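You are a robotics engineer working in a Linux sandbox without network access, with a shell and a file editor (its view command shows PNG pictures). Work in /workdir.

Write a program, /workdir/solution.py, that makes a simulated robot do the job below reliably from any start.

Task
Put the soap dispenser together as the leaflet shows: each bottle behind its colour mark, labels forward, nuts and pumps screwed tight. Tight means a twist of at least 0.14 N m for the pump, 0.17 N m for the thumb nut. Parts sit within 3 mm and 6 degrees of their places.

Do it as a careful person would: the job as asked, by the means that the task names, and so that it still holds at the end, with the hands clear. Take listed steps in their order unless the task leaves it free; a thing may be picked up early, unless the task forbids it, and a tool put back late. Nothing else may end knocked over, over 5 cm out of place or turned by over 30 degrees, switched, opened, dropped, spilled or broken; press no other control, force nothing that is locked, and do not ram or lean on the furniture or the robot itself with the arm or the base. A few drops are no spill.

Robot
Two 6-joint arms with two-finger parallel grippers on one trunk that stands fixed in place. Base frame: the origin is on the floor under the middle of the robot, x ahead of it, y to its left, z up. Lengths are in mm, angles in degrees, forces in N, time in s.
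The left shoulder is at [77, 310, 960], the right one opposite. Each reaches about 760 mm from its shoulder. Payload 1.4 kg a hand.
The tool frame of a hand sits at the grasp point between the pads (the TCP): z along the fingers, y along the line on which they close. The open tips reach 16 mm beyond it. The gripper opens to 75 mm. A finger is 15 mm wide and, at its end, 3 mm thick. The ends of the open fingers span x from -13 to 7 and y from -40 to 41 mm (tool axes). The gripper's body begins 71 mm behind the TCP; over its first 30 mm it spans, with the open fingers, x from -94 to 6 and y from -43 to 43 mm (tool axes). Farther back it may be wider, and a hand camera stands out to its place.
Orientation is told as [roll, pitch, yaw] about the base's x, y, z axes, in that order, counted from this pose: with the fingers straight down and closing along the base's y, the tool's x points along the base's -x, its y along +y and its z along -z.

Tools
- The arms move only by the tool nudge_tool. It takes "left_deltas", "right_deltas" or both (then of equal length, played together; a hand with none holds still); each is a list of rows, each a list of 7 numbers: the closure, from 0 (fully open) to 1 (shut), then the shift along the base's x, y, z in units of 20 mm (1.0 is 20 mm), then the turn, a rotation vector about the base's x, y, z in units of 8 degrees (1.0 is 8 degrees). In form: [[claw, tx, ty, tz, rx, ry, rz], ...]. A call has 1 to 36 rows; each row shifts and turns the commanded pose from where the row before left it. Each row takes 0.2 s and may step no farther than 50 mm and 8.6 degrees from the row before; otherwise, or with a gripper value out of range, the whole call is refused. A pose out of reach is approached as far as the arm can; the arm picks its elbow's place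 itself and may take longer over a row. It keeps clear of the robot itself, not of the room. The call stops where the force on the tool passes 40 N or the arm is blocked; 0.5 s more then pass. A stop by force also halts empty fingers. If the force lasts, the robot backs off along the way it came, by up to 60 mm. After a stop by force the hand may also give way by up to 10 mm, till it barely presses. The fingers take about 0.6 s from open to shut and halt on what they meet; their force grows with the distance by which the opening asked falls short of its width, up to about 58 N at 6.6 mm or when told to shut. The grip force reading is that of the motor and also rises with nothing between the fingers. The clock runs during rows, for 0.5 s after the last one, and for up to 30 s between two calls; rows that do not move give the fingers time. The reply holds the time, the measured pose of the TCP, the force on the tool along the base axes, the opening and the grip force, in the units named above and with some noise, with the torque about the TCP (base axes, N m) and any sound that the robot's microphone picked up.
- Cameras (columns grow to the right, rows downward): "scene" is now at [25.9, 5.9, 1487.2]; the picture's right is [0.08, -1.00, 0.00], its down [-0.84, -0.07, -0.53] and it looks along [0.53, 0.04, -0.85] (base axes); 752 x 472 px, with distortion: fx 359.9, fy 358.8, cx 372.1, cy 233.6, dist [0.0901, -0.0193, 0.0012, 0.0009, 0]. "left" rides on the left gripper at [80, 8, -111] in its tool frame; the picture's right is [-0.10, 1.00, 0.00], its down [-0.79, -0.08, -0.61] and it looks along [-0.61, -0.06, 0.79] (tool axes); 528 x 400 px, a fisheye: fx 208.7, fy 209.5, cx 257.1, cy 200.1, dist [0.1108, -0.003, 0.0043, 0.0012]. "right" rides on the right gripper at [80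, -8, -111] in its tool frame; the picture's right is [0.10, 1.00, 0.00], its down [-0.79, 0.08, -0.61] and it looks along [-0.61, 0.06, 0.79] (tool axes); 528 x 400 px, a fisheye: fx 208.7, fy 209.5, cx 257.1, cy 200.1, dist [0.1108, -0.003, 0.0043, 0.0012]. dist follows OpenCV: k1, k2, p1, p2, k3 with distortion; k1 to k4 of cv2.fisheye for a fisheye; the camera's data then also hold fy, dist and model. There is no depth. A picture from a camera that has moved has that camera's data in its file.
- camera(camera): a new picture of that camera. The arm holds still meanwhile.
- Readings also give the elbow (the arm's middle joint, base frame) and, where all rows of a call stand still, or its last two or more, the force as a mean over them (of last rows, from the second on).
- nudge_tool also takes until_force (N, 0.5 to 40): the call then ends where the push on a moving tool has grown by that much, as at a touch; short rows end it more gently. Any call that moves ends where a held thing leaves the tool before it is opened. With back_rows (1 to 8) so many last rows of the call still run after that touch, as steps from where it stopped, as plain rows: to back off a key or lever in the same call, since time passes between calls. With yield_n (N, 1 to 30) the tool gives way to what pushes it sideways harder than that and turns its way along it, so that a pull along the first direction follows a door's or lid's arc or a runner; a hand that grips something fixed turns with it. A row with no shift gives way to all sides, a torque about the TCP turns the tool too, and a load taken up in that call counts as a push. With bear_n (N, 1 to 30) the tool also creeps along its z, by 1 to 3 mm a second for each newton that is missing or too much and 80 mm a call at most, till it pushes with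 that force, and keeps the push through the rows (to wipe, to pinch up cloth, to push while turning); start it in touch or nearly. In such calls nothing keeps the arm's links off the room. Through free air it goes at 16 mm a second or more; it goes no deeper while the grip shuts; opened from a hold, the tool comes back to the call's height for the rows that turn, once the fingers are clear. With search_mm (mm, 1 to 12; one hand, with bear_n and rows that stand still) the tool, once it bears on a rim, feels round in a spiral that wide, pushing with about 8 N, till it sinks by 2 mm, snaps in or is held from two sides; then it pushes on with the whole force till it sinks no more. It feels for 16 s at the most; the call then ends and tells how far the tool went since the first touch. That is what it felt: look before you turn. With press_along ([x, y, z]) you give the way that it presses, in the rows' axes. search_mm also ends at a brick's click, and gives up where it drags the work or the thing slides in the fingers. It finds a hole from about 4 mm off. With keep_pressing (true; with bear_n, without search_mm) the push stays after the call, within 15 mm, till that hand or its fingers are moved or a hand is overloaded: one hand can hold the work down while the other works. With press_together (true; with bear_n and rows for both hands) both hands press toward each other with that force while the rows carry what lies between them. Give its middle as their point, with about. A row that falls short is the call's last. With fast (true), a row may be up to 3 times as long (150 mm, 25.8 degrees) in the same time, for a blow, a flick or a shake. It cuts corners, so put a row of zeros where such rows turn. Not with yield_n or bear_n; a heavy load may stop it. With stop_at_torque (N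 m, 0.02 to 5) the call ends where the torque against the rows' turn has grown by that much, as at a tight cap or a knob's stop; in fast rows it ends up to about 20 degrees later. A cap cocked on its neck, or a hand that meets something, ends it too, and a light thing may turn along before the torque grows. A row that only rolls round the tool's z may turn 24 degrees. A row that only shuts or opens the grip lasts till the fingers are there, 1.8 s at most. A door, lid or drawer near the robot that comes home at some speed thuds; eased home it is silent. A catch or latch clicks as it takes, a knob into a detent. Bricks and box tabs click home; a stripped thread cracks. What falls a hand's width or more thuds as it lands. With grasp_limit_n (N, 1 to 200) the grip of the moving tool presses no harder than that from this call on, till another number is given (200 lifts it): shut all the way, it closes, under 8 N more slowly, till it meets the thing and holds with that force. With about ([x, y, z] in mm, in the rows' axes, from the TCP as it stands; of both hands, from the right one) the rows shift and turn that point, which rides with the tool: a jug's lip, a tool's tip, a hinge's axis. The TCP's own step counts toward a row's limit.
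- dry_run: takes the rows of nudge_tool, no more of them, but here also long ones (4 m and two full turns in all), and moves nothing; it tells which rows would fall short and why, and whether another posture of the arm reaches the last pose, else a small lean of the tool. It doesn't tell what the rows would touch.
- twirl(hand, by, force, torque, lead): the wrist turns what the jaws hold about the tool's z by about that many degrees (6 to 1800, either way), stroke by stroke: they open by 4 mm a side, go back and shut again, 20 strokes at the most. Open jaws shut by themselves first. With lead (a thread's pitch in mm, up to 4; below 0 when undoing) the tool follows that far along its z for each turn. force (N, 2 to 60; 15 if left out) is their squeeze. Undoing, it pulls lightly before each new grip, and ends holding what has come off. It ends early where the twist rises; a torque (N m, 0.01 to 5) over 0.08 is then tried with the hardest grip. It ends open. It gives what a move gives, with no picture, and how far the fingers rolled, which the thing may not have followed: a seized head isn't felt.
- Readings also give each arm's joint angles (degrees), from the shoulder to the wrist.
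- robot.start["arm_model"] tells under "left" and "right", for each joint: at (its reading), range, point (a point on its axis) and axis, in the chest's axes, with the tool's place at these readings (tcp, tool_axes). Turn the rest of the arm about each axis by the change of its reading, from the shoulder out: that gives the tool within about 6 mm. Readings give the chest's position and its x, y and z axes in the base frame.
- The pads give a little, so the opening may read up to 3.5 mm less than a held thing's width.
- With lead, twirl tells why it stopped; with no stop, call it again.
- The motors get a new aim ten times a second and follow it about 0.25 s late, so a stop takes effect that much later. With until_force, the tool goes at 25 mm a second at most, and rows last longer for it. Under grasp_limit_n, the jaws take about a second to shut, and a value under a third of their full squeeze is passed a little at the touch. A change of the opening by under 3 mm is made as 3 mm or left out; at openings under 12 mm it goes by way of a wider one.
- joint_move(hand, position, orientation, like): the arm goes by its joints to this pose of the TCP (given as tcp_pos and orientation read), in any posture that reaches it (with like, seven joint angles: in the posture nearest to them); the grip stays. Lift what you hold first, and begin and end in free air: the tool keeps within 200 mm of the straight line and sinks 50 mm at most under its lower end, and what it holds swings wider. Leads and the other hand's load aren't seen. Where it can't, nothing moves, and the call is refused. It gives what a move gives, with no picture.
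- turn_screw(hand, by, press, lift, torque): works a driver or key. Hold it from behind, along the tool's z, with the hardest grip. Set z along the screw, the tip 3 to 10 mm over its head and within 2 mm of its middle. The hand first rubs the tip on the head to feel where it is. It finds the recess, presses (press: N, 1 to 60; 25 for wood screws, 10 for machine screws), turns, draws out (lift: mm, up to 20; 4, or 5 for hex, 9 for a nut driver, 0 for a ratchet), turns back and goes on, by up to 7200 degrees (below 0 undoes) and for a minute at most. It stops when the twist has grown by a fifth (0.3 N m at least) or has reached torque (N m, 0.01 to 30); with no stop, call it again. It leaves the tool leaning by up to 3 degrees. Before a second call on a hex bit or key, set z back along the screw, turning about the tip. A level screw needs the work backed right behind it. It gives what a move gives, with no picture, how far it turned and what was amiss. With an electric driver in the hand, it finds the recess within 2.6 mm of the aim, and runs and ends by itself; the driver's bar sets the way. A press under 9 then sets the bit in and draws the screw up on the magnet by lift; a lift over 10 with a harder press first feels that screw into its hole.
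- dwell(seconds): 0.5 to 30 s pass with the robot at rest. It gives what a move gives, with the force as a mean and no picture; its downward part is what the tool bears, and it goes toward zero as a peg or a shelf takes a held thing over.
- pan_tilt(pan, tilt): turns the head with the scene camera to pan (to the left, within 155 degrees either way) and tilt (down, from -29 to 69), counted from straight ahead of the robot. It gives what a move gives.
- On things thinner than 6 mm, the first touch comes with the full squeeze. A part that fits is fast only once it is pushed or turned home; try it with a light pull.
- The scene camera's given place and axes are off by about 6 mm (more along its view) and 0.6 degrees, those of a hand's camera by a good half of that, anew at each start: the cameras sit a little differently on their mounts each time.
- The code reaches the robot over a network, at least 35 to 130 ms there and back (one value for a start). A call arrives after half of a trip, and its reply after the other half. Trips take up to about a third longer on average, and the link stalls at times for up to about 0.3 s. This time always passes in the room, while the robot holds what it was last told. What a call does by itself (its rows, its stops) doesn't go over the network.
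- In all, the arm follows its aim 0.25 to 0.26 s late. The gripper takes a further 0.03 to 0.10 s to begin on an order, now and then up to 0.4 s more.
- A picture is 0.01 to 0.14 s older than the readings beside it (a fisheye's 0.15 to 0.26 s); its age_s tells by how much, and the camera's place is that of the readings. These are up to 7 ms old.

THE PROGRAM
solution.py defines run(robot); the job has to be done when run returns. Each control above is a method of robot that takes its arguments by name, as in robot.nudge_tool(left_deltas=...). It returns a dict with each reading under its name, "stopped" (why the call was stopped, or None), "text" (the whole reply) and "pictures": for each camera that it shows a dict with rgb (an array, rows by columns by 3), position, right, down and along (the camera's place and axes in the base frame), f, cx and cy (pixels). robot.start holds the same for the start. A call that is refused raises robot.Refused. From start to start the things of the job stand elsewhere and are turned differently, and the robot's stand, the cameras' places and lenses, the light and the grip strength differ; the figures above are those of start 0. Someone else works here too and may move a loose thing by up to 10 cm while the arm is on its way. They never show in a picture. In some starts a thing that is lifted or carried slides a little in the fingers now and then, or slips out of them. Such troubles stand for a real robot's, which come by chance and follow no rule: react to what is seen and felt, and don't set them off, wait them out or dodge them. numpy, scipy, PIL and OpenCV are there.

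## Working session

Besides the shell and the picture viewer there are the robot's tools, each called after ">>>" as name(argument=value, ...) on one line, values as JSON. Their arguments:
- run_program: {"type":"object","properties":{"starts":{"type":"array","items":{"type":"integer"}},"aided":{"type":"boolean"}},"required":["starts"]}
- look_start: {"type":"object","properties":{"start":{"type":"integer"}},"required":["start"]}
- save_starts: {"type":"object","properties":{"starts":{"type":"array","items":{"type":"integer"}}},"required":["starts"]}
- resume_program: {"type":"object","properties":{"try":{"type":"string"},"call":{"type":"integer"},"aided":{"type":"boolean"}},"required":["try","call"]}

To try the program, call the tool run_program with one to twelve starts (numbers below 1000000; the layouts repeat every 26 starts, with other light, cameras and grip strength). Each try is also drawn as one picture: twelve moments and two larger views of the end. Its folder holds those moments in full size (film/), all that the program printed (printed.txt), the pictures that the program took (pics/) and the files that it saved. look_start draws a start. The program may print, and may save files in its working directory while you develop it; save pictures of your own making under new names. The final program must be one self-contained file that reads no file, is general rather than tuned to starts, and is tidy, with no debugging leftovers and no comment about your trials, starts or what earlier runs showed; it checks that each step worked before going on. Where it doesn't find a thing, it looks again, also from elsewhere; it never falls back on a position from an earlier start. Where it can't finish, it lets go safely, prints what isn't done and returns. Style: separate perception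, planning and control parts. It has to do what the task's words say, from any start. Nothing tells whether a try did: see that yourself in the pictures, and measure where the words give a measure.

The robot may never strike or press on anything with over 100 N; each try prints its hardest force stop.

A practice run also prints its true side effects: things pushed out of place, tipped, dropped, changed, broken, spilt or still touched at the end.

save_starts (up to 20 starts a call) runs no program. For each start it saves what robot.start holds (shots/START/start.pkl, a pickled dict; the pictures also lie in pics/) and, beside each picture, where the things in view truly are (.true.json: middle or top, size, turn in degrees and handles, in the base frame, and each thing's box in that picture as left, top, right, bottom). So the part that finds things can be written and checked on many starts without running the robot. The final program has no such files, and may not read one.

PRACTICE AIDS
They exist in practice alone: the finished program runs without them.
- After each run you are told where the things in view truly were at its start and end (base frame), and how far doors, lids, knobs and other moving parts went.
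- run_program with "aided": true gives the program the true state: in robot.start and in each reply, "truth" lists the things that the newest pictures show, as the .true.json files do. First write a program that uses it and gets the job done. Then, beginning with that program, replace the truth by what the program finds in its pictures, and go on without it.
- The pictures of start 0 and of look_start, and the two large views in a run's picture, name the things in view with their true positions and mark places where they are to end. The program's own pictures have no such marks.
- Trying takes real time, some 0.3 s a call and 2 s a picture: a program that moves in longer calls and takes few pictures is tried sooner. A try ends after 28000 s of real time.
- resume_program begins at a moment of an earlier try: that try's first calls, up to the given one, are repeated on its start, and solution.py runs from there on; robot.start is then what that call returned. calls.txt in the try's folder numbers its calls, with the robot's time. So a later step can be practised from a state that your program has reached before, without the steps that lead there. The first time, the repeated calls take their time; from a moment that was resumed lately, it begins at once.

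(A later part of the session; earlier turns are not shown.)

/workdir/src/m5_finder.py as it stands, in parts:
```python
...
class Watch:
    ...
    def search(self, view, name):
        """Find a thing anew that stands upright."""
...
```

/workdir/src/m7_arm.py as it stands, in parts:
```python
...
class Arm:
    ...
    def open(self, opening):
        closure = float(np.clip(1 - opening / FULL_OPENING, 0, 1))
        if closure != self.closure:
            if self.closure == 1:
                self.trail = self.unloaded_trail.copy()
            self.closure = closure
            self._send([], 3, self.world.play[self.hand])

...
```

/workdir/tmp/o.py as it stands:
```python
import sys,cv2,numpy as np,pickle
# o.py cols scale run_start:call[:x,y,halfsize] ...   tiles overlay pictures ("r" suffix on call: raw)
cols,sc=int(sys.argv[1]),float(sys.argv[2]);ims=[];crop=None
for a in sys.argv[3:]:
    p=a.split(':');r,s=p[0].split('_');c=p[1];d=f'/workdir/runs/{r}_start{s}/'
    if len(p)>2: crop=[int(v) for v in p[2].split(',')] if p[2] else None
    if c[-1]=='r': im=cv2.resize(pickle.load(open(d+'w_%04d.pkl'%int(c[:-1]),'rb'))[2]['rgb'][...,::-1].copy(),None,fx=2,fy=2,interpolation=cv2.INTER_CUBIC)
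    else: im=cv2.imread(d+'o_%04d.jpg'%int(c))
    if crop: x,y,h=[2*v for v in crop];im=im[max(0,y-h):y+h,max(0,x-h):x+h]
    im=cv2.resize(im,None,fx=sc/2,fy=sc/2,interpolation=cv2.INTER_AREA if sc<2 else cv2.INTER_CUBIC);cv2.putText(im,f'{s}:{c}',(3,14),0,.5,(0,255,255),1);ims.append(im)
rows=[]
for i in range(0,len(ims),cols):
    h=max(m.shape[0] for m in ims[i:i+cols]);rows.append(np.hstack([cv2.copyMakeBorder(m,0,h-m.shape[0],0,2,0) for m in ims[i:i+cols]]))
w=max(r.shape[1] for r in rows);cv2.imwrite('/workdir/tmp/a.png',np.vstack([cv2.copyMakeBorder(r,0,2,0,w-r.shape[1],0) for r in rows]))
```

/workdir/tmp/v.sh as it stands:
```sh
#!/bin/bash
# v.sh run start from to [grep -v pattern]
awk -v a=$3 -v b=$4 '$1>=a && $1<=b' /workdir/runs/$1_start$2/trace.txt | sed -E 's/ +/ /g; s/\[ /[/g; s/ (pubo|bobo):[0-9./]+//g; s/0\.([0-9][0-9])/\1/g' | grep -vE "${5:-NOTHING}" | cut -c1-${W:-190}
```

```bash
cd /workdir && W=170 tmp/v.sh 043 115 949 976 'see' ; python3 tmp/o.py 3 1 043_115:957 043_115:961 043_115:964 043_115:969 043_115:976 043_115:1005:400,300,80
```

```text
 949 2187 pan on left T(-5.9 -52.9 72 y-179 t17) err(-1.1 0.4 0.7 y0 l16) grip [3.9 -0.2 22.4 -175.9 0.9 31.5] 
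 950 2191 slide miss [-1.5 -3.1 1.4] [0.1 0.1 -0.1] F [-0.9 0.4 1.2]
 950 2191 line_up left pan 1.8 pan holder
 951 2194 settle miss [-0.7 -0.6 0.8] [-0.1 0.1 -0.3]
 952 2194 pan on left T(-2.6 -36.0 42 y-179 t17) err(-1.1 0.7 0.0 y-0 l16) grip [4. -0.2 22.7 -176. 0.9 31.9] 
 953 2198 slide miss [-0.2 -2.8 4. ] [-0.5 -0.2 -0. ] F [-1.6 -1.3 6.5]
 954 2200 slide miss [1.7 11. 2.6] [2.1 -0.3 0.9] F [-2. 6.5 4.3]
 955 2202 slide miss [0.2 6.6 6.7] [1.8 -1. 0.8] F [0. -1.4 3.9]
 956 2204 slide miss [18. 2.5 8. ] [0.2 -3.9 1.3] F [6.2 -2.2 -1.6]
 957 2204 pan on left T(1.4 -35.0 28 y-178 t21) err(-0.5 0.4 -1.4 y-1 l21) grip [3.4 -0.4 23.4 -176.5 0.7 31.6] 
 957 2204 let_go left pan holder
 961 2211 pan on holder T(1.5 -31.0 23 y-178 t6) err(-0.3 1.2 -1.0 y-1 l3) 
 961 2211 travel left
 964 2221 pan on holder T(1.5 -31.0 23 y-178 t6) err(-0.8 0.8 -0.4 y-1 l5) 
 964 2221 rub pan
 965 2227 travel left
 967 2232 pan on holder T(1.5 -31.0 23 y-178 t6) err(-0.8 0.8 -0.5 y-1 l5) 
 967 2232 line_up left left 1.8 pan
 968 2236 settle miss [-0.1 -0.8 -0.7] [0.1 0. -0.2]
 969 2236 pan on holder T(1.5 -31.0 23 y-178 t6) err(-0.8 0.8 -0.6 y-1 l5) 
 970 2239 slide miss [-0.7 -0.9 2.2] [-0.1 0. -0.2] F [-1.1 -0.4 2.1]
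 973 2246 pan on holder T(-0.5 -29.0 23 y-180 t6) err(-0.4 0.9 -0.5 y1 l5) 
 973 2246 travel left
 976 2256 pan on holder T(-0.5 -29.0 23 y-180 t6) err(-0.4 0.0 0.2 y0 l7) 
 976 2256 rub pan
```

View /workdir/tmp/a.png

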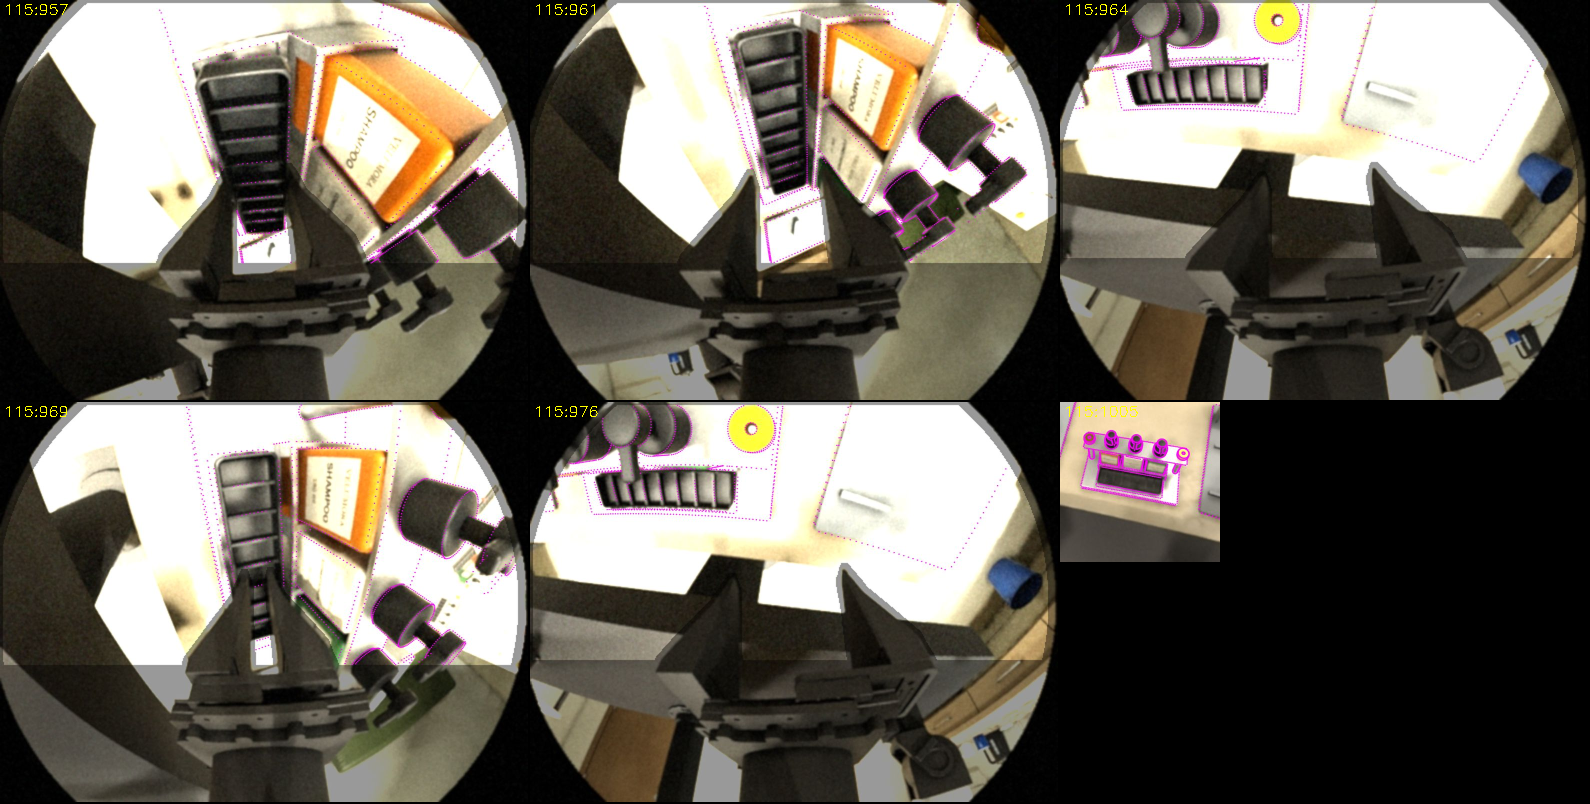

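```bash
cd /workdir && for f in $(grep -l "rub pan" runs/0[234]*/trace.txt); do echo "== $f"; grep -B2 -E "rub pan|== done put the drip|== FAILED put the drip" $f | grep -E "pan on|== done put the drip|FAILED" | cut -c1-110 | awk 'NR<=5'; done | head -90; grep -l "== done put the drip" runs/0[34]*/trace.txt | wc -l; cat tmp/q11_0.txt | wc -l
```

```text
== runs/036_start36/trace.txt
 877  3118       pan on holder T(-0.2 -32.1 20 y-179 t0) err(-0.3 1.2 1.1 y-1 l5)  
 892  3158       pan on holder T(-0.4 -34.1 20 y-180 t0) err(-0.6 0.4 -0.2 y0 l1)  
 892  3158 == done put the drip pan in T(-0.4 -34.1 20 y-180 t0) err(-0.6 0.4 -0.2 y0 l1) | holder T(381.0 71.
== runs/043_start115/trace.txt
 964  2221       pan on holder T(1.5 -31.0 23 y-178 t6) err(-0.8 0.8 -0.4 y-1 l5)  
 976  2256       pan on holder T(-0.5 -29.0 23 y-180 t6) err(-0.4 0.0 0.2 y0 l7)  
 988  2291       pan on holder T(1.5 -28.0 23 y-180 t7) err(-1.2 -0.4 0.0 y-1 l7)  
1005  2341       pan on holder T(-0.5 -28.0 23 y-180 t7) err(-0.6 -0.5 0.2 y-0 l7)  
1022  2397       pan on holder T(-0.5 -29.0 23 y-180 t6) err(-0.6 0.5 0.1 y0 l7)  
== runs/043_start125/trace.txt
 828  1941       pan on holder T(0.7 -31.0 23 y-1 t6) err(0.1 0.8 -0.9 y-0 l4)  
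 846  2002       pan on holder T(-1.4 -34.0 20 y0 t0) err(0.4 -0.6 0.1 y-0 l3)  
 846  2002 == done put the drip pan in T(-1.4 -34.0 20 y0 t0) err(0.4 -0.6 0.1 y-0 l3) | holder T(356.0 92.0 7
43
1
```

```bash
cd /workdir && cat src/m7_arm.py; sed -n 140,260p src/m6_plan.py
```

```text
# ==================================================================================================
# Control: one arm
# ==================================================================================================

TRAVEL_STEP = np.array([4.0, 4, 4, 6, 6, 8])      # degrees of each joint in one row
BACKSWING = np.array([0.9, 0.9, 0.9, 0.9, 1.2, 1.2])
FRICTION = np.array([[-0.38, -1.2, -0.85, -0.7, -0.65, -0.57], [0.38, 1.0, 0.7, 0.55, 0.6, 0.57]])


def joint_line(start, end):
    count = max(2, int(np.ceil((abs(end - start) / TRAVEL_STEP).max())))
    return [start + (end - start) * share for share in eased(count)]


def straight_line(start, end, step):
    span = max(length(end[:3, 3] - start[:3, 3]), 2.5 * length(turn_vector(inverse(start) @ end)))
    return [blend(start, end, share) for share in eased(max(2, int(np.ceil(span / step))))]


class Arm:
    """One arm. It is sent to true poses; the world model turns them into motor angles.

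    A joint stops short of its command by its friction, so each command leads by what that joint
    was last seen to trail in that direction.
    """

    def __init__(self, robot, world, hand):
        self.robot, self.world, self.hand = robot, world, hand
        self.reply = robot.start
        self.command = read_pose(robot.start, hand)
        self.aim = self.joints.copy()
        self.way = np.ones(6)
        self.trail, self.unloaded_trail = FRICTION.copy(), FRICTION.copy()
        self.closure = 0.0

    @property
    def joints(self):
        return self.world.joints[self.hand]

    @property
    def pose(self):
        return self.world.pose(self.hand)

    @property
    def opening(self):
        return self.reply[self.hand + "_gripper_width"]

    @property
    def twist(self):
        """The torque (N m) against a clockwise turn about the vertical."""
        return self.reply[self.hand + "_wrist_torque"][2]

    def _send(self, commands, rest, play, **options):
        """Play commanded joint angles, one row each unless a step is too long for a row."""
        rows = []
        for joints in commands:
            pose = tool_at(self.hand, np.clip(joints, LOWEST - 1, HIGHEST + 1))
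            shift, turn = pose[:3, 3] - self.command[:3, 3], turn_vector(pose @ inverse(self.command))
            count = 1 + int(max(length(shift) / 49, length(turn) / 8.5))
            shift, turn = np.round(shift / count, 1), np.round(turn / count, 2)     # as the robot rounds them
            rows += [[self.closure, *(shift / 20).tolist(), *(turn / 8).tolist()]] * count
            self.command = frame(rotation(count * turn) @ self.command[:3, :3], self.command[:3, 3] + count * shift)
        rows += [[self.closure] + [0.0] * 6] * rest
        for first in range(0, len(rows), 36):
            self._read(self.robot.nudge_tool(**{self.hand + "_deltas": rows[first:first + 36]}, **options), play)

    def _read(self, reply, play):
        self.reply, reading = reply, read_pose(reply, self.hand)
        self.world.arm_moved(self.hand, joints_at(self.hand, reading), play, self.opening)
        if reply["stopped"]:
            self.command, self.aim = reading, self.joints.copy()
            raise Trouble(f"the {self.hand} arm was stopped: {reply['stopped']}")

    def _restate_command(self):
        """Rows are relative. If the free arm is farther off than friction explains, name the commanded pose."""
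        off = joints_at(self.hand, self.command) - self.joints
        if max((FRICTION[0] - off).max(), (off - FRICTION[1]).max()) > 0.8:
            with contextlib.suppress(self.robot.Refused):
                self._read(self.robot.joint_move(hand=self.hand, position=self.command[:3, 3].tolist(),
                                                 orientation=orientation(self.command).tolist(),
                                                 like=list(self.reply[self.hand + "_joint angles"])),
                           self.world.play[self.hand])

    def _follow(self, path, free):
        """Go through these motor angles. In free air, learn from where the joints end."""
        play, commands, run = self.world.play[self.hand], [], np.zeros(6)
        for joints in path:
            onward = (joints - self.aim) * self.way
            step = self.way * np.where(onward > -0.1, np.maximum(onward, 0), onward)
            run = np.where(step * self.way < 0, 0, run) + abs(step)
            self.way = np.where(step * self.way < 0, -self.way, self.way)
            self.aim = self.aim + step
            play = np.clip(play + step / 0.2, -1, 1)
            commands.append(self.aim + self.trail[(self.way > 0).astype(int), range(6)])
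        self._send(commands, 2 + free, play)
        if free and self.closure < 1:
            self._restate_command()
        if free:
            most = 3 if self.closure == 1 else 1      # a load makes the joints sag
            lag = np.clip(self.aim - self.joints, -most, most)
            self.trail[(self.way > 0).astype(int), range(6)] += 0.6 * (run > 0.6) * lag
            self.trail = np.clip(self.trail, FRICTION - 1.6 * most, FRICTION + 1.6 * most)

    def _motor_joints(self, pose, play=np.zeros(6)):
        joints = self.world.motor_joints(self.hand, pose, play)
        if joint_room(joints) < min(-2, joint_room(self.joints) - 2):
            raise Trouble(f"a pose is out of the {self.hand} arm's reach")
        return joints

    def move(self, poses, free=True):
        self._follow([self._motor_joints(pose) for pose in poses], free)

    def slide(self, start, end, step=5.0, free=True):
        self.move(straight_line(start, end, step), free)

    def withdraw(self, shift):
        """Move by this shift, or as much of it as is within reach."""
        poses = [self.pose, *straight_line(self.pose, moved(*shift) @ self.pose, 9.0)]
        rooms = [joint_room(self.world.motor_joints(self.hand, pose)) for pose in poses[1:]]
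        poses = poses[:1 + (np.minimum.accumulate(rooms) > 0).sum()]
        self.move(poses[1:], free=self.closure < 1)

    def settle(self, pose):
        """Come to a pose from a little above it, with every joint moving, so that none is left stuck."""
        way = self._motor_joints(pose) - self.world.motor_joints(self.hand, moved(z=12) @ pose)
        way = np.where(abs(way) > 0.25, np.sign(way), (1, 1, 1, 1, -1, 1)) * np.maximum(abs(way), BACKSWING)
        end = self._motor_joints(pose, np.sign(way))
        self._follow(joint_line(self.aim, end - way) + [end - way * share for share in np.linspace(1, 0, 5)], True)

    def relax(self):
        """Stop pushing on what the hand touches."""
        slack = self.joints + FRICTION.mean(0)
        self._send(joint_line(joints_at(self.hand, self.command), slack), 2, self.world.play[self.hand])
        self.aim = self.joints.copy()

    def open(self, opening):
        closure = float(np.clip(1 - opening / FULL_OPENING, 0, 1))
        if closure != self.closure:
            if self.closure == 1:
                self.trail = self.unloaded_trail.copy()
            self.closure = closure
            self._send([], 3, self.world.play[self.hand])

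    def shut(self, force):
        self.closure, self.unloaded_trail = 1.0, self.trail.copy()
        self._send([], 3, self.world.play[self.hand], grasp_limit_n=force)



def overhang(beyond, tool, points):
    """The cost of a hand reaching over the edge of the work area, where unknown things stand, most of all low down."""
    points, bulk = carry(tool, points), carry(tool, points[points[:, 2] < -30])
    reach = beyond(points[points[:, 2] < tool[2, 3] + 60]).max()
    depth = np.minimum(beyond(bulk, toward_robot=False) - 22, TABLE + 72 - bulk[:, 2]).max()
    return 0.15 * max(0, reach) + 3 * max(0, depth)


def takes(world, name, kinds, margin=1.0, failed=()):
    """The grasps by which a hand can get at a part, the best first. Tool poses that have failed count for less.

    The shutting fingers may scrape what the part lies on, but must not meet anything beside it.
    """
    pose, solids, others, beyond, found = world.pose(name), world.solids(), world.solids(name), work_area(world), []
    floor = (-np.inf, -np.inf, max(TABLE, carry(pose, world.shapes[name].points)[:, 2].min()) + 3)
    for kind in kinds:
        points, height = hand_points(kind.opening), max(kind.lift, kind.above + 15)
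        swept = np.vstack([finger_points(opening) for opening in np.linspace(kind.width, kind.opening, 3)])
        for (point, yaw, side), tilt, hand in itertools.product(kind.grips, kind.tilts, SIDE):
            askew = wrap(side, 90)
            grasp, square = (grasp_pose(point, yaw, tilt, kind.pad, turn) for turn in (side, side - askew))
            tool = pose @ grasp
            tools = [moved(*way_up(tool, kind) * height * share) @ tool for share in (1, 0.5, 0)]
            rating = comfort(world, hand, tools, points, solids, margin)
            gap = clearance(np.maximum(carry(tool, swept), floor), others) if rating > -np.inf else 0
            if gap > 1:
                rating -= 0.15 * lean(pose @ square) + 55 * abs((pose @ square)[2, 1]) + abs(askew)
                rating -= overhang(beyond, tool, points) + 0.3 * abs(point[0]) * (name in PARTS) + 2 * max(0, 3 - gap)
                for other in failed:
                    rating -= 20 * np.exp(-length(carry(other, points) - carry(tool, points)).mean() / 40)
                found.append(Take(rating, hand, kind, grasp, square))
    return sorted(found, key=lambda take: -take.rating)


def choose_grasp(world, name, ways, kinds, margin, failed):
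    """The take and the way that suit both the place where a part is and where it is to go, or None."""
    others, beyond, best, plan = world.solids(name), work_area(world), -np.inf, None
    if name in PARTS:
        ways = [way for way in ways if clearance(carry(way.poses[0], world.shapes[name].points), others) > 6]
    for take in takes(world, name, kinds, margin, failed):
        points = hand_points(take.kind.opening)
        for way in ways:
            if take.rating - way.cost > best + 1:
                tools = [pose @ take.square for pose in way.poses]
                total = take.rating - way.cost + comfort(world, take.hand, tools, points, others)
                if total > best and total - overhang(beyond, tools[-1], points) > best:
                    best, plan = total - overhang(beyond, tools[-1], points), Plan(*take, way)
    return plan


def resting_ways(world, name):
    """Ways down to free places: upright or, as a stopgap, lying with its top to the side or toward the robot."""
    shape, here, beyond = world.shapes[name], world.pose(name)[:3, 3], work_area(world)
    others, free = world.solids(name), []
    hand = min(SIDE, key=lambda hand: length(here - shoulder(hand)))

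    def effort(spot):
        room = clearance(spot + grid([-40, 0, 40], [-40, 0, 40], [78]), others)
        return (0.02 * length(spot - here) + 0.03 * abs(length(spot[:2] - shoulder(hand)[:2]) - 330)
                + 0.3 * max(0, GOOD_CLEARANCE - room))

    places = grid(np.arange(200, 560, 20), np.arange(-400, 640, 20), [TABLE])
    for spot in sorted(places[beyond(places) < -25], key=effort):
        if len(free) < 10 and all(length(spot - other) > 45 for other in free):
            around = spot + grid([-22, 22], [-22, 22], [0])
            levels = {ground(world, point) for point in around}
            if len(levels) == 1 and clearance(around + (0, 0, max(levels) - TABLE + 12), others) > 11:
                free.append(spot)
    stances = [(yaw, 0, 0, 0.0) for yaw in range(0, 360, 20) if name not in PUMPS]          # yaw, tip, spin and cost
    if name in (*MARKS, *NUTS, *PUMPS):
        stances += [(yaw, 90, spin, 60 + abs(abs(yaw) - 45) / 3)
                    for yaw in range(-120, 121, 20) for spin in (0, 90, 180, 270)]
    if name in NUTS:
        stances += [(yaw, 180, spin, 140.0) for yaw in (-45, 45) for spin in (0, 90, 180, 270)]
    ways, efforts, points = [], [(spot, effort(spot)) for spot in free], hand_points(kind_of(name).opening)
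    for (spot, fare), (yaw, tip, spin, cost) in itertools.product(efforts, stances):
        yaw += bearing(hand, spot)
        pose = upright(*spot[:2], 0, yaw) @ turned(y=-tip) @ turned(z=spin) @ moved(*-shape.middle)
        pose = moved(z=ground(world, spot) - carry(pose, shape.points)[:, 2].min()) @ pose
        if tip and name in NUTS:          # a tilted hand has to take it from there
            tool = grasp_pose(carry(pose, shape.middle) + (0, 0, 2), yaw, 50, 11)
            cost -= comfort(world, hand, [tool], points, others, 8)
        if cost < np.inf and clearance(carry(moved(z=12) @ pose, shape.points), others) > 11:
            ways.append(Way(pose, [moved(z=45) @ pose, pose], cost + fare))
    return sorted(ways, key=lambda way: way.cost)


def choose_strokes(world, name):
    """The hand, tilt and range of yaws that give the longest strokes round a screwed part."""
    thread, others = THREADS[family(name)], world.solids(name)
    middle, points = world.pose(name)[:3, 3], hand_points(kind_of(name).opening)
    heights = (middle[2] + thread.grip + max(thread.rise, 20), TABLE + thread.seat + thread.grip)
    best, strokes = 0.0, None
    for hand in SIDE:
        for tilt in thread.tilts:
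            run = []
            for yaw in bearing(hand, middle) + np.arange(-130, 131, 5):
                tools = [grasp_pose((*middle[:2], z), yaw, tilt, thread.pad) for z in heights]
                run = run + [yaw] if comfort(world, hand, tools, points, others) > -22 else []
                if run and run[-1] - run[0] - 1.5 * tilt > best:
                    best, strokes = run[-1] - run[0] - 1.5 * tilt, Strokes(hand, tilt, run[-1], run[0])
    if strokes is None:
        raise Trouble(f"no hand can turn the {name}")
    return strokes


def to_polar(hand, pose):
    """A tool pose as radius, bearing and height about the shoulder, and yaw against that bearing, pitch and roll."""
    (roll, pitch, yaw), way = orientation(pose), bearing(hand, pose[:3, 3])
    return np.array([length(pose[:2, 3] - shoulder(hand)[:2]), way, pose[2, 3], wrap(yaw - way), pitch, roll])


def from_polar(hand, polar):
    radius, way, z, yaw, pitch, roll = polar
    return (upright(*shoulder(hand)[:2], z, way) @ upright(radius, 0, 0, yaw)
            @ turned(y=pitch) @ turned(x=roll) @ DOWN)


def polar_line(a, b, step):
    span = max(length(np.r_[b[0] - a[0], (b[1] - a[1]) * 7, b[2] - a[2]]), 4 * abs(b[3:] - a[3:]).max())
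```

```bash
cd /workdir && cat tmp/panonly.py tmp/ed.py mk.sh ck.sh; cat tmp/q11_0.txt | wc -l;  W=200 tmp/v.sh 043 122 400 2000 'see|settle|slide miss|travel|line_up|opening|shut_on' | grep -E "nozzle|point|turn|stroke|== done|pump on" | awk '!/pump on/ || (prev ~ /stroke/) {print} {prev=$0}' | cut -c1-170 | head -70
```

```text
TRIES=2
_steps=Job.steps
Job.steps=lambda s:_steps(s)[:2]+_steps(s)[-2:]
def sub(f,a,b,n=1):
    p='/workdir/src/'+f+'.py' if '/' not in f else f;s=open(p).read()
    assert s.count(a)>=1,('missing',f,a[:70])
    assert n==0 or s.count(a)==n,('count',f,a[:70],s.count(a))
    open(p,'w').write(s.replace(a,b))
def block(f,a,b,new):
    p='/workdir/src/'+f+'.py' if '/' not in f else f;s=open(p).read();i=s.index(a);j=s.index(b,i+1) if b else len(s)
    open(p,'w').write(s[:i]+new+s[j:])
#!/bin/bash
# mk.sh experiment.py : build an experimental solution.py
cd /workdir; cat src/m*.py tmp/devtools.py "$@" > solution.py
#!/bin/bash
# ck.sh checkpoint.pkl -> tmp/blob.py
python3 -c "
import base64,zlib,sys
print('BLOB=',repr(base64.b64encode(zlib.compress(open('$1','rb').read()))))" > /workdir/tmp/blob.py
2
 410 1012 stroke right to 0.0 of 240.0 twists [0.0, 04, 02, 02, 0.0, 03, 02, -01, -01, -01, 0.0, 12, 36, 46] free 05 h 08
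 414 1017 == done screw the second nut on T(107.9 22.0 114 y161 t0) err(-0.4 0.2 0.5 y-0 l0) | holder T(350.0 85.0 798 y-78 t0) err(1.3 -5.0 0.0 y-1 l0)
 453 1105 nozzle T(-50.9 20.0 108 y69 t0) err(-0.4 1.0 0.0 y2 l0)
 453 1105 point first pump left 10
 465 1128 turn -40 went -40.0
 484 1162 turn 347.0 went 230.0
 498 1189 turn 117.0 went 117.0
 506 1207 stroke left to 0.0 of 230.0 twists [-01, 0.0, -02] free 08 h 4.65
 509 1210 first pump on holder T(-56.5 27.4 107 y-169 t0) err(-1.0 0.6 0.2 y2 l0) 
 517 1234 stroke left to 0.0 of 230.0 twists [-04, -01, 01] free 07 h 3.14
 520 1237 first pump on holder T(-54.9 15.8 106 y8 t0) err(0.2 1.3 -0.6 y9 l0) 
 531 1264 stroke left to 95 of 230.0 twists [-03, 02, 0.0, -02, -02] free 07 h 1.66
 534 1267 first pump on holder T(-56.5 27.4 104 y-177 t0) err(-0.2 0.8 0.1 y0 l0) 
 555 1304 stroke left to 0.0 of 230.0 twists [02, -01, 0.0, -03, -02, 04, 03, 01, -05, -03, -01, -01, 11, 0.2] free 07 h 16
 558 1307 first pump on holder T(-54.7 16.7 103 y11 t0) err(-0.3 0.5 -0.4 y3 l0) 
 566 1326 stroke left to 149.35 of 230.0 twists [19, 0.4, 26] free 07 h 15
 569 1329 first pump on holder T(-55.9 16.0 102 y-1 t0) err(-0.0 0.7 0.4 y2 l0) 
 615 1444 nozzle T(-1.8 15.7 108 y-9 t0) err(-0.4 0.7 0.3 y-6 l0)
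 615 1444 point second pump left 10
 626 1465 turn -40 went -40.0
 638 1485 turn 73.0 went 73.0
 647 1505 stroke left to 0.0 of 230.0 twists [-02, -01, 04] free 07 h 4.59
 650 1508 second pump on holder T(-0.3 27.7 107 y-176 t0) err(-0.6 0.2 0.0 y2 l0) 
 659 1534 stroke left to 0.0 of 230.0 twists [-02, -03, 0.0] free 06 h 3.15
 662 1537 second pump on holder T(0.4 16.3 105 y2 t0) err(-0.3 0.5 0.5 y2 l0) 
 672 1562 stroke left to 0.0 of 230.0 twists [-02, 0.0, 01, -03, 03] free 06 h 1.72
 675 1565 second pump on holder T(-0.3 27.7 104 y-177 t0) err(-0.5 0.4 -0.1 y2 l0) 
 695 1602 stroke left to 0.0 of 230.0 twists [-02, -02, 0.0, 03, 03, 01, 03, -01, 0.0, -01, 04, 11, 0.2, 27] free 06 h 16
 698 1605 second pump on holder T(0.4 16.3 102 y7 t0) err(0.1 0.8 0.5 y2 l0) 
 706 1626 stroke left to 164.24 of 230.0 twists [49, 0.4] free 06 h 27
 709 1628 second pump on holder T(0.4 16.3 102 y7 t0) err(0.2 0.4 0.3 y0 l0) 
 761 1753 nozzle T(54.7 17.0 108 y-10 t0) err(-1.0 0.4 0.2 y-6 l0)
 761 1753 point third pump left 10
 771 1770 turn -40 went -40.0
 785 1795 turn 74.0 went 74.0
 793 1813 stroke left to 0.0 of 230.0 twists [-02, -02, 02] free 07 h 4.49
 796 1816 third pump on holder T(55.8 27.0 107 y179 t0) err(-0.2 0.7 -0.1 y2 l0) 
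 804 1840 stroke left to 0.0 of 230.0 twists [-07, 0.0, 01] free 06 h 3.13
 807 1842 third pump on holder T(55.7 16.8 105 y-3 t0) err(-0.0 0.0 0.4 y2 l0) 
 819 1871 stroke left to 0.0 of 230.0 twists [-04, -02, -02, 04, -02, 02] free 06 h 1.6
 822 1874 third pump on holder T(56.0 28.0 104 y177 t0) err(-0.1 0.2 -0.1 y1 l0) 
 842 1909 stroke left to 0.0 of 230.0 twists [03, -03, -01, -01, 01, -02, 0.0, 02, 0.0, -02, -02, 15, 25, 34] free 06 h 23
 845 1912 third pump on holder T(56.7 16.6 102 y8 t0) err(0.1 0.8 0.6 y3 l0) 
 852 1930 stroke left to 171.86 of 230.0 twists [46, 43] free 06 h 26
 855 1933 third pump on holder T(56.7 16.6 102 y8 t0) err(-0.1 0.3 0.4 y1 l0) 
 887 2003 == done put the drip pan in T(1.0 -33.9 20 y0 t0) err(-0.1 2.2 0.7 y-1 l1) | holder T(350.0 85.0 798 y-78 t0) err(1.3 -4.3 0.0 y-1 l0)
 890 2015 == done check the dispenser T(350.0 85.0 798 y-78 t0) err(1.3 -4.3 0.0 y-1 l0) | holder T(350.0 85.0 798 y-78 t0) err(1.3 -4.3 0.0 y-1 l0)
```

```bash
cd /workdir; cat > tmp/q12.py <<'E'
import re,glob,numpy as np
rows=[]
for f in sorted(glob.glob('/workdir/runs/04[0-3]_*/trace.txt')+glob.glob('/workdir/runs/03[5-9]_*/trace.txt')):
    noz=None;turns=[];last=None;first=None
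    for l in open(f):
        m=re.search(r'nozzle T\(.* y(-?\d+) t\d+\) err\(.* y(-?\d+) l',l)
        if m: noz=(int(m[1]),int(m[2]));turns=[];first=None
        m=re.search(r'turn (\S+) went (\S+)',l)
        if m: turns.append(float(m[2]))
        m=re.search(r'== done screw the (\w+) pump on T\(.* y(-?\d+) t\d+\) err\(.* y(-?\d+) l.*\| holder',l)
        if m and noz:
            m=re.search(r'pump on T\(\S+ \S+ \S+ y(-?\d+) t\d+\) err\(\S+ \S+ \S+ y(-?\d+) l',l)
            rows.append((noz[0],noz[1],sum(turns),len(turns),int(m[1]),int(m[2])));noz=None
R=np.array(rows);print(len(R))
print('final',np.sort(R[:,4]).astype(int).tolist())
print('nozzle err',np.sort(R[:,1]).astype(int).tolist())
ok=(abs(R[:,4])<20)&(abs(R[:,1])<15)
print(np.polyfit(R[ok,1],R[ok,4],1),np.std(R[ok,4]),np.std(R[ok,4]+R[ok,1]))
for a,b in [(-180,-120),(-120,-60),(-60,-20),(-20,20),(20,60),(60,120),(120,181)]:
    s=ok&(R[:,0]>=a)&(R[:,0]<b);print(a,b,s.sum(),R[s,1].mean().round(1),R[s,1].std().round(1),R[s,4].mean().round(1),R[s,4].std().round(1))
for n in (2,3,4):
    s=ok&(R[:,3]==n);print(n,s.sum(),(R[s,4]+R[s,1]).mean().round(1),(R[s,4]+R[s,1]).std().round(1))
E
python3 tmp/q12.py; cat tmp/q11_0.txt
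```

```text
66
final [-4, -4, -4, -3, -3, -3, -3, -3, -3, -3, -3, -2, -2, -2, -2, -2, -2, -2, -1, -1, -1, -1, -1, -1, -1, -1, -1, -1, -1, 0, 0, 0, 0, 0, 0, 0, 0, 0, 0, 0, 1, 1, 1, 1, 1, 1, 1, 1, 1, 2, 2, 2, 2, 2, 2, 2, 2, 3, 3, 3, 4, 4, 4, 4, 7, 8]
nozzle err [-6, -6, -4, -3, -3, -3, -2, -2, -1, -1, -1, -1, -1, -1, -1, -1, -1, -1, 0, 0, 0, 0, 0, 0, 0, 0, 1, 1, 1, 1, 1, 1, 1, 1, 2, 2, 2, 2, 2, 2, 2, 2, 2, 2, 3, 3, 3, 3, 3, 3, 3, 3, 3, 3, 4, 4, 4, 4, 4, 4, 5, 5, 5, 5, 5, 5]
[-0.90869309  1.06567569] 2.473365930595377 0.8453676505795953
-180 -120 7 2.1 2.5 -0.7 2.1
-120 -60 14 2.2 2.3 -1.1 2.1
-60 -20 10 0.8 2.3 0.3 2.2
-20 20 24 0.3 2.9 0.8 2.9
20 60 0 nan nan nan nan
60 120 7 1.4 1.5 -0.3 1.5
120 181 4 0.2 0.8 1.0 1.0
2 46 1.2 0.9
3 20 1.2 0.7
4 0 nan nan
/workdir/runs/042_start102/w_0004.pkl
/workdir/runs/042_start104/w_0004.pkl
/workdir/runs/042_start106/w_0004.pkl/workdir/tmp/q12.py:20: RuntimeWarning: Mean of empty slice.
  s=ok&(R[:,0]>=a)&(R[:,0]<b);print(a,b,s.sum(),R[s,1].mean().round(1),R[s,1].std().round(1),R[s,4].mean().round(1),R[s,4].std().round(1))
numpy/_core/_methods.py:144: RuntimeWarning: invalid value encountered in scalar divide
  ret = ret.dtype.type(ret / rcount)
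numpy/_core/_methods.py:222: RuntimeWarning: Degrees of freedom <= 0 for slice
  ret = _var(a, axis=axis, dtype=dtype, out=out, ddof=ddof,
numpy/_core/_methods.py:180: RuntimeWarning: invalid value encountered in divide
  arrmean = um.true_divide(arrmean, div, out=arrmean,
numpy/_core/_methods.py:214: RuntimeWarning: invalid value encountered in scalar divide
  ret = ret.dtype.type(ret / rcount)
/workdir/tmp/q12.py:22: RuntimeWarning: Mean of empty slice.
  s=ok&(R[:,3]==n);print(n,s.sum(),(R[s,4]+R[s,1]).mean().round(1),(R[s,4]+R[s,1]).std().round(1))
```

```bash
cd /workdir && cat > tmp/q13.py <<'E'
import re,glob,numpy as np
for f in sorted(glob.glob('/workdir/runs/04[23]_*/trace.txt')):
    seq=[];on=False
    for l in open(f):
        m=re.search(r'^\s*(\d+).* pump on holder T\(.* y(-?\d+) t\d+\) err\(.* y(-?\d+) l',l)
        if m: seq.append((m[1],int(m[2]),int(m[3])))
        m=re.search(r'nozzle T\(.* y(-?\d+) t\d+\) err\(.* y(-?\d+) l',l)
        if m: pre=seq[-4:];seq=[];noz=(m[1],m[2])
        if re.search(r'tighten \w+ pump',l): print(f[14:26],pre[-1][0],'at',pre[-1][1],'before',[p[2] for p in pre],'noz',noz[1],'after',[(p[1],p[2]) for p in seq])
E
python3 tmp/q13.py; cat tmp/noz3.py | head -40
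```

```text
042_start102 444 at -91 before [0, -1, 0, 0] noz 5 after [(-91, 4), (-131, 5), (-131, 4), (13, 1)]
042_start102 584 at -90 before [-1, -1, -1, -1] noz 3 after [(-90, 3), (-129, 2), (-129, 1), (16, 0)]
042_start102 732 at -71 before [-1, -1, -1, -1] noz 3 after [(-71, 2), (-111, 2), (-111, 1), (15, 0)]
042_start103 469 at -13 before [-1, -1, -1, 0] noz 3 after [(-13, 2), (-53, 3), (-53, 3), (15, 0)]
042_start103 607 at -41 before [-4, -4, -3, -3] noz -2 after [(-41, -2), (-81, -1), (-81, -1), (1, 0), (1, 1), (1, 1), (20, -1)]
042_start103 758 at -52 before [3, 3, 2, 2] noz -1 after [(-52, -1), (-92, 0), (-92, 1), (-7, 2), (-7, 1), (19, 0)]
042_start104 413 at 68 before [3, 3, 2, 2] noz -1 after [(68, -2), (29, -2), (29, -2), (-102, -2), (-102, -2), (19, 0)]
042_start104 572 at -9 before [0, 0, 0, 0] noz -1 after [(-9, -1), (-9, 0), (-49, 1), (-49, 1), (19, 3)]
042_start104 719 at 91 before [-1, -1, -1, 0] noz 2 after [(91, 2), (52, 0), (52, 0), (-104, -1), (-104, 0), (16, 2)]
042_start106 510 at -11 before [-2, -2, -2, -2] noz 2 after [(-11, 2), (-51, 1), (-51, 1), (-51, 1), (16, 0)]
042_start106 650 at -7 before [4, 4, 3, 0] noz 4 after [(-7, 4), (-47, 2), (-47, 1), (14, 0)]
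042_start106 791 at -11 before [-2, -2, -1, -1] noz 4 after [(-11, 3), (-51, 2), (-51, 2), (14, 0)]
042_start107 456 at -10 before [-3, -3, -2, -2] noz -0 after [(-10, 0), (-50, -1), (-50, -1), (18, -1)]
042_start107 598 at -12 before [-1, -1, -1, 0] noz 4 after [(-12, 4), (-51, 0), (-51, 0), (14, 0)]
042_start107 731 at -38 before [-4, -4, -3, -3] noz 2 after [(-38, 0), (-78, 0), (-78, -1), (16, 0)]
042_start108 421 at -111 before [2, 2, 2, 2] noz 0 after [(-111, -2), (-151, -2), (-151, -2), (17, -2)]
042_start108 563 at -89 before [2, 1, 1, 1] noz 1 after [(-89, 1), (-128, 0), (-128, 0), (17, -1)]
042_start108 707 at -88 before [-3, -2, -2, -2] noz 2 after [(-88, 1), (-128, 1), (-128, 1), (16, -1)]
042_start109 476 at -17 before [-2, -3, -2, -6] noz -3 after [(-17, -3), (-17, -3), (-58, -1), (-58, -1), (21, -2)]
042_start109 618 at -24 before [3, 4, 3, 3] noz 3 after [(-24, 3), (-64, 3), (-64, 3), (15, 2)]
042_start109 760 at -11 before [12, 12, 12, 12] noz 3 after [(-11, 2), (-51, 0), (-51, 0), (15, 0)]
042_start110 440 at 169 before [-3, -4, -3, -3] noz -1 after [(169, -1), (129, -2), (129, -2), (-1, -3), (-1, -3), (19, 0)]
042_start110 600 at -180 before [2, 2, 2, 2] noz 1 after [(-180, 0), (-180, -1), (140, -1), (140, -1), (10, -1), (10, -2), (17, 0)]
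042_start110 756 at -168 before [-2, -2, -1, -1] noz 5 after [(-168, 4), (153, 2), (153, 1), (6, 0), (6, 0), (14, 0)]
042_start112 734 at -21 before [-2, -2, -1, -1] noz 3 after [(-21, 2), (-21, 3), (-61, 2), (-61, 1), (15, 0)]
042_start112 877 at -9 before [-2, -2, -1, -1] noz 4 after [(-9, 3), (-49, 2), (-49, 1), (14, 0)]
042_start112 1015 at -9 before [-2, -2, -2, -1] noz 3 after [(-9, 2), (-49, 1), (-49, 1), (15, -1)]
042_start113 417 at -170 before [-1, -1, -1, -1] noz 5 after [(-170, 4), (150, 4), (150, 3), (13, 1)]
042_start113 542 at -9 before [3, 3, 3, 2] noz -1 after [(-9, -1), (-49, 1), (-49, 1), (20, 0)]
042_start113 678 at 159 before [-2, -2, -2, -2] noz 1 after [(159, 1), (119, 1), (119, 1), (-5, -2), (-5, -2), (17, 0)]
043_start114 506 at -93 before [3, 3, 2, 3] noz 3 after [(-93, 3), (-133, 3), (-133, 3), (15, 3)]
043_start114 674 at -71 before [-2, -2, -2, -1] noz 5 after [(-71, 4), (-110, 1), (-110, 0), (14, -1)]
043_start114 831 at -49 before [-3, -3, -3, -2] noz 2 after [(-49, 1), (-89, 1), (-89, 0), (17, -1)]
043_start115 445 at -9 before [-2, -2, -1, -1] noz -3 after [(-9, -3), (-49, -2), (-49, -3), (21, -1)]
043_start115 606 at 97 before [-1, -1, -1, -1] noz 1 after [(97, 1), (58, 0), (58, 0), (-97, -1), (-97, -2), (18, 0)]
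043_start115 839 at -10 before [-6, -4, -4, -3] noz -1 after [(-10, 0), (-50, 0), (-50, 0), (19, 0)]
043_start116 473 at 158 before [4, 4, 3, 3] noz -0 after [(158, -1), (118, -1), (118, -1), (-12, -1), (-12, -2), (19, 0)]
043_start116 639 at -169 before [-2, -1, -1, -1] noz 0 after [(-169, 0), (152, 1), (152, 0), (-7, 0), (-7, 1), (18, 2)]
043_start116 795 at -180 before [2, 2, 2, 2] noz 5 after [(-180, 4), (140, 3), (140, 2), (-14, 0), (-14, 0), (13, 1)]
043_start117 537 at -9 before [1, 2, 2, 2] noz -1 after [(-9, -2), (-50, 2), (-50, 2), (18, 2)]
043_start117 664 at -9 before [-3, -3, -2, -2] noz -2 after [(-9, -1), (-48, -2), (-48, -2), (20, 1)]
043_start117 789 at -31 before [-2, -2, -1, -1] noz -1 after [(-31, -1), (-70, -2), (-70, -2), (19, -1)]
043_start118 413 at -114 before [4, 4, 4, 4] noz 0 after [(-114, 0), (-153, 0), (-153, 0), (18, 1)]
043_start118 553 at -80 before [-2, -2, -1, -1] noz 2 after [(-80, 2), (-119, 1), (-119, 0), (16, -1)]
043_start118 698 at -80 before [-2, -2, -1, -1] noz 3 after [(-80, 2), (-119, 1), (-119, 0), (15, 0)]
043_start119 491 at -180 before [3, 3, 2, 3] noz -1 after [(-180, 0), (140, -1), (140, -1), (10, -2), (10, -3), (18, -1)]
043_start119 634 at -171 before [-2, -2, -1, -1] noz 0 after [(-171, 0), (149, 1), (149, 1), (18, -1)]
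043_start119 772 at 168 before [-2, -2, -2, -2] noz 1 after [(168, 0), (128, -1), (128, 0), (-1, -1), (-1, -1), (17, 2)]
043_start120 425 at -30 before [3, 3, 2, 2] noz 1 after [(-30, 1), (-70, 0), (-70, 0), (17, 1)]
043_start120 569 at -69 before [-2, -2, -2, -2] noz -4 after [(-69, -4), (-109, -2), (-109, -2), (0, -2), (0, -2), (22, -2)]
043_start120 718 at -51 before [-4, -4, -4, -4] noz -3 after [(-51, -2), (-92, -1), (-92, -1), (-9, -1), (-9, -1), (21, -2)]
043_start121 507 at 79 before [0, 0, 0, 0] noz 2 after [(79, 0), (39, -1), (39, -1), (-91, -1), (-91, -2), (15, 1)]
043_start121 660 at 61 before [-3, -4, -3, -3] noz 0 after [(61, -1), (21, -1), (21, -1), (-109, -2), (-109, -3), (17, 0)]
043_start121 829 at 81 before [1, 1, 1, 1] noz 4 after [(81, 3), (42, 1), (42, 0), (-108, -1), (-108, 0), (14, 1)]
043_start122 453 at 69 before [4, 4, 3, 3] noz 2 after [(69, 0), (30, -1), (30, -1), (-101, -1), (-101, -1), (16, 0)]
043_start122 615 at -9 before [0, 0, 0, 0] noz -6 after [(-9, -5), (-48, -5), (-48, -4), (24, 0)]
043_start122 761 at -10 before [-2, -1, 0, -1] noz -6 after [(-10, -4), (-49, -4), (-49, -4), (25, 0)]
043_start123 445 at -11 before [-2, -3, -2, -2] noz 2 after [(-11, 2), (-51, 3), (-51, 4), (16, 4)]
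043_start123 571 at -11 before [3, 3, 3, 3] noz 2 after [(-11, 2), (-50, 0), (-50, 1), (16, 2)]
043_start123 694 at -20 before [1, 2, 2, 2] noz -1 after [(-20, -1), (-60, -1), (-60, -1), (19, 1)]
043_start124 480 at -80 before [-2, -2, -1, -1] noz 3 after [(-80, 2), (-80, 2), (-120, 4), (-120, 4), (15, 1)]
043_start124 626 at -69 before [-1, -2, -1, -1] noz 5 after [(-69, 4), (-108, 2), (-108, 1), (14, 0)]
043_start124 767 at -60 before [0, 0, 0, 0] noz 4 after [(-60, 3), (-99, 2), (-99, 2), (15, 0)]
043_start125 454 at -11 before [-3, -3, -2, -2] noz 1 after [(-11, 0), (-51, 2), (-51, 2), (17, 3)]
043_start125 582 at -13 before [3, 4, 3, 3] noz 1 after [(-13, 0), (-53, 0), (-53, 0), (17, 1)]
043_start125 711 at -12 before [1, 2, 1, 2] noz 0 after [(-12, -1), (-52, 2), (-52, 2), (18, 2)]
import sys,glob,re
for f in sorted(g for r in sys.argv[1:] for g in glob.glob(f'/workdir/runs/{r}_start*/trace.txt')):
    cur=None
    for l in open(f):
        m=re.search(r'== screw the (\w+ pump) on',l)
        if m: cur=m.group(1);S=[];on=0
        if not cur: continue
        if ' point ' in l: on=1;S.append('P')
        if ' tighten ' in l: S.append('T');on=2
        m=re.search(r'(slide|settle) miss \[\s*(\S+)\s+(\S+)\s+([-\d.]+)',l)
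        if m: z=m.group(4)
        if 'shut_on' in l and on: S.append(z);on=on*(on==1)
        m=re.search(r'== done screw the \w+ pump on T\((\S+) \S+ \d+ y(\S+)',l)
        if m: print(f.split('start')[1][:3].strip('/'),cur[:2],'END %4s'%m.group(2),*S);cur=None
```

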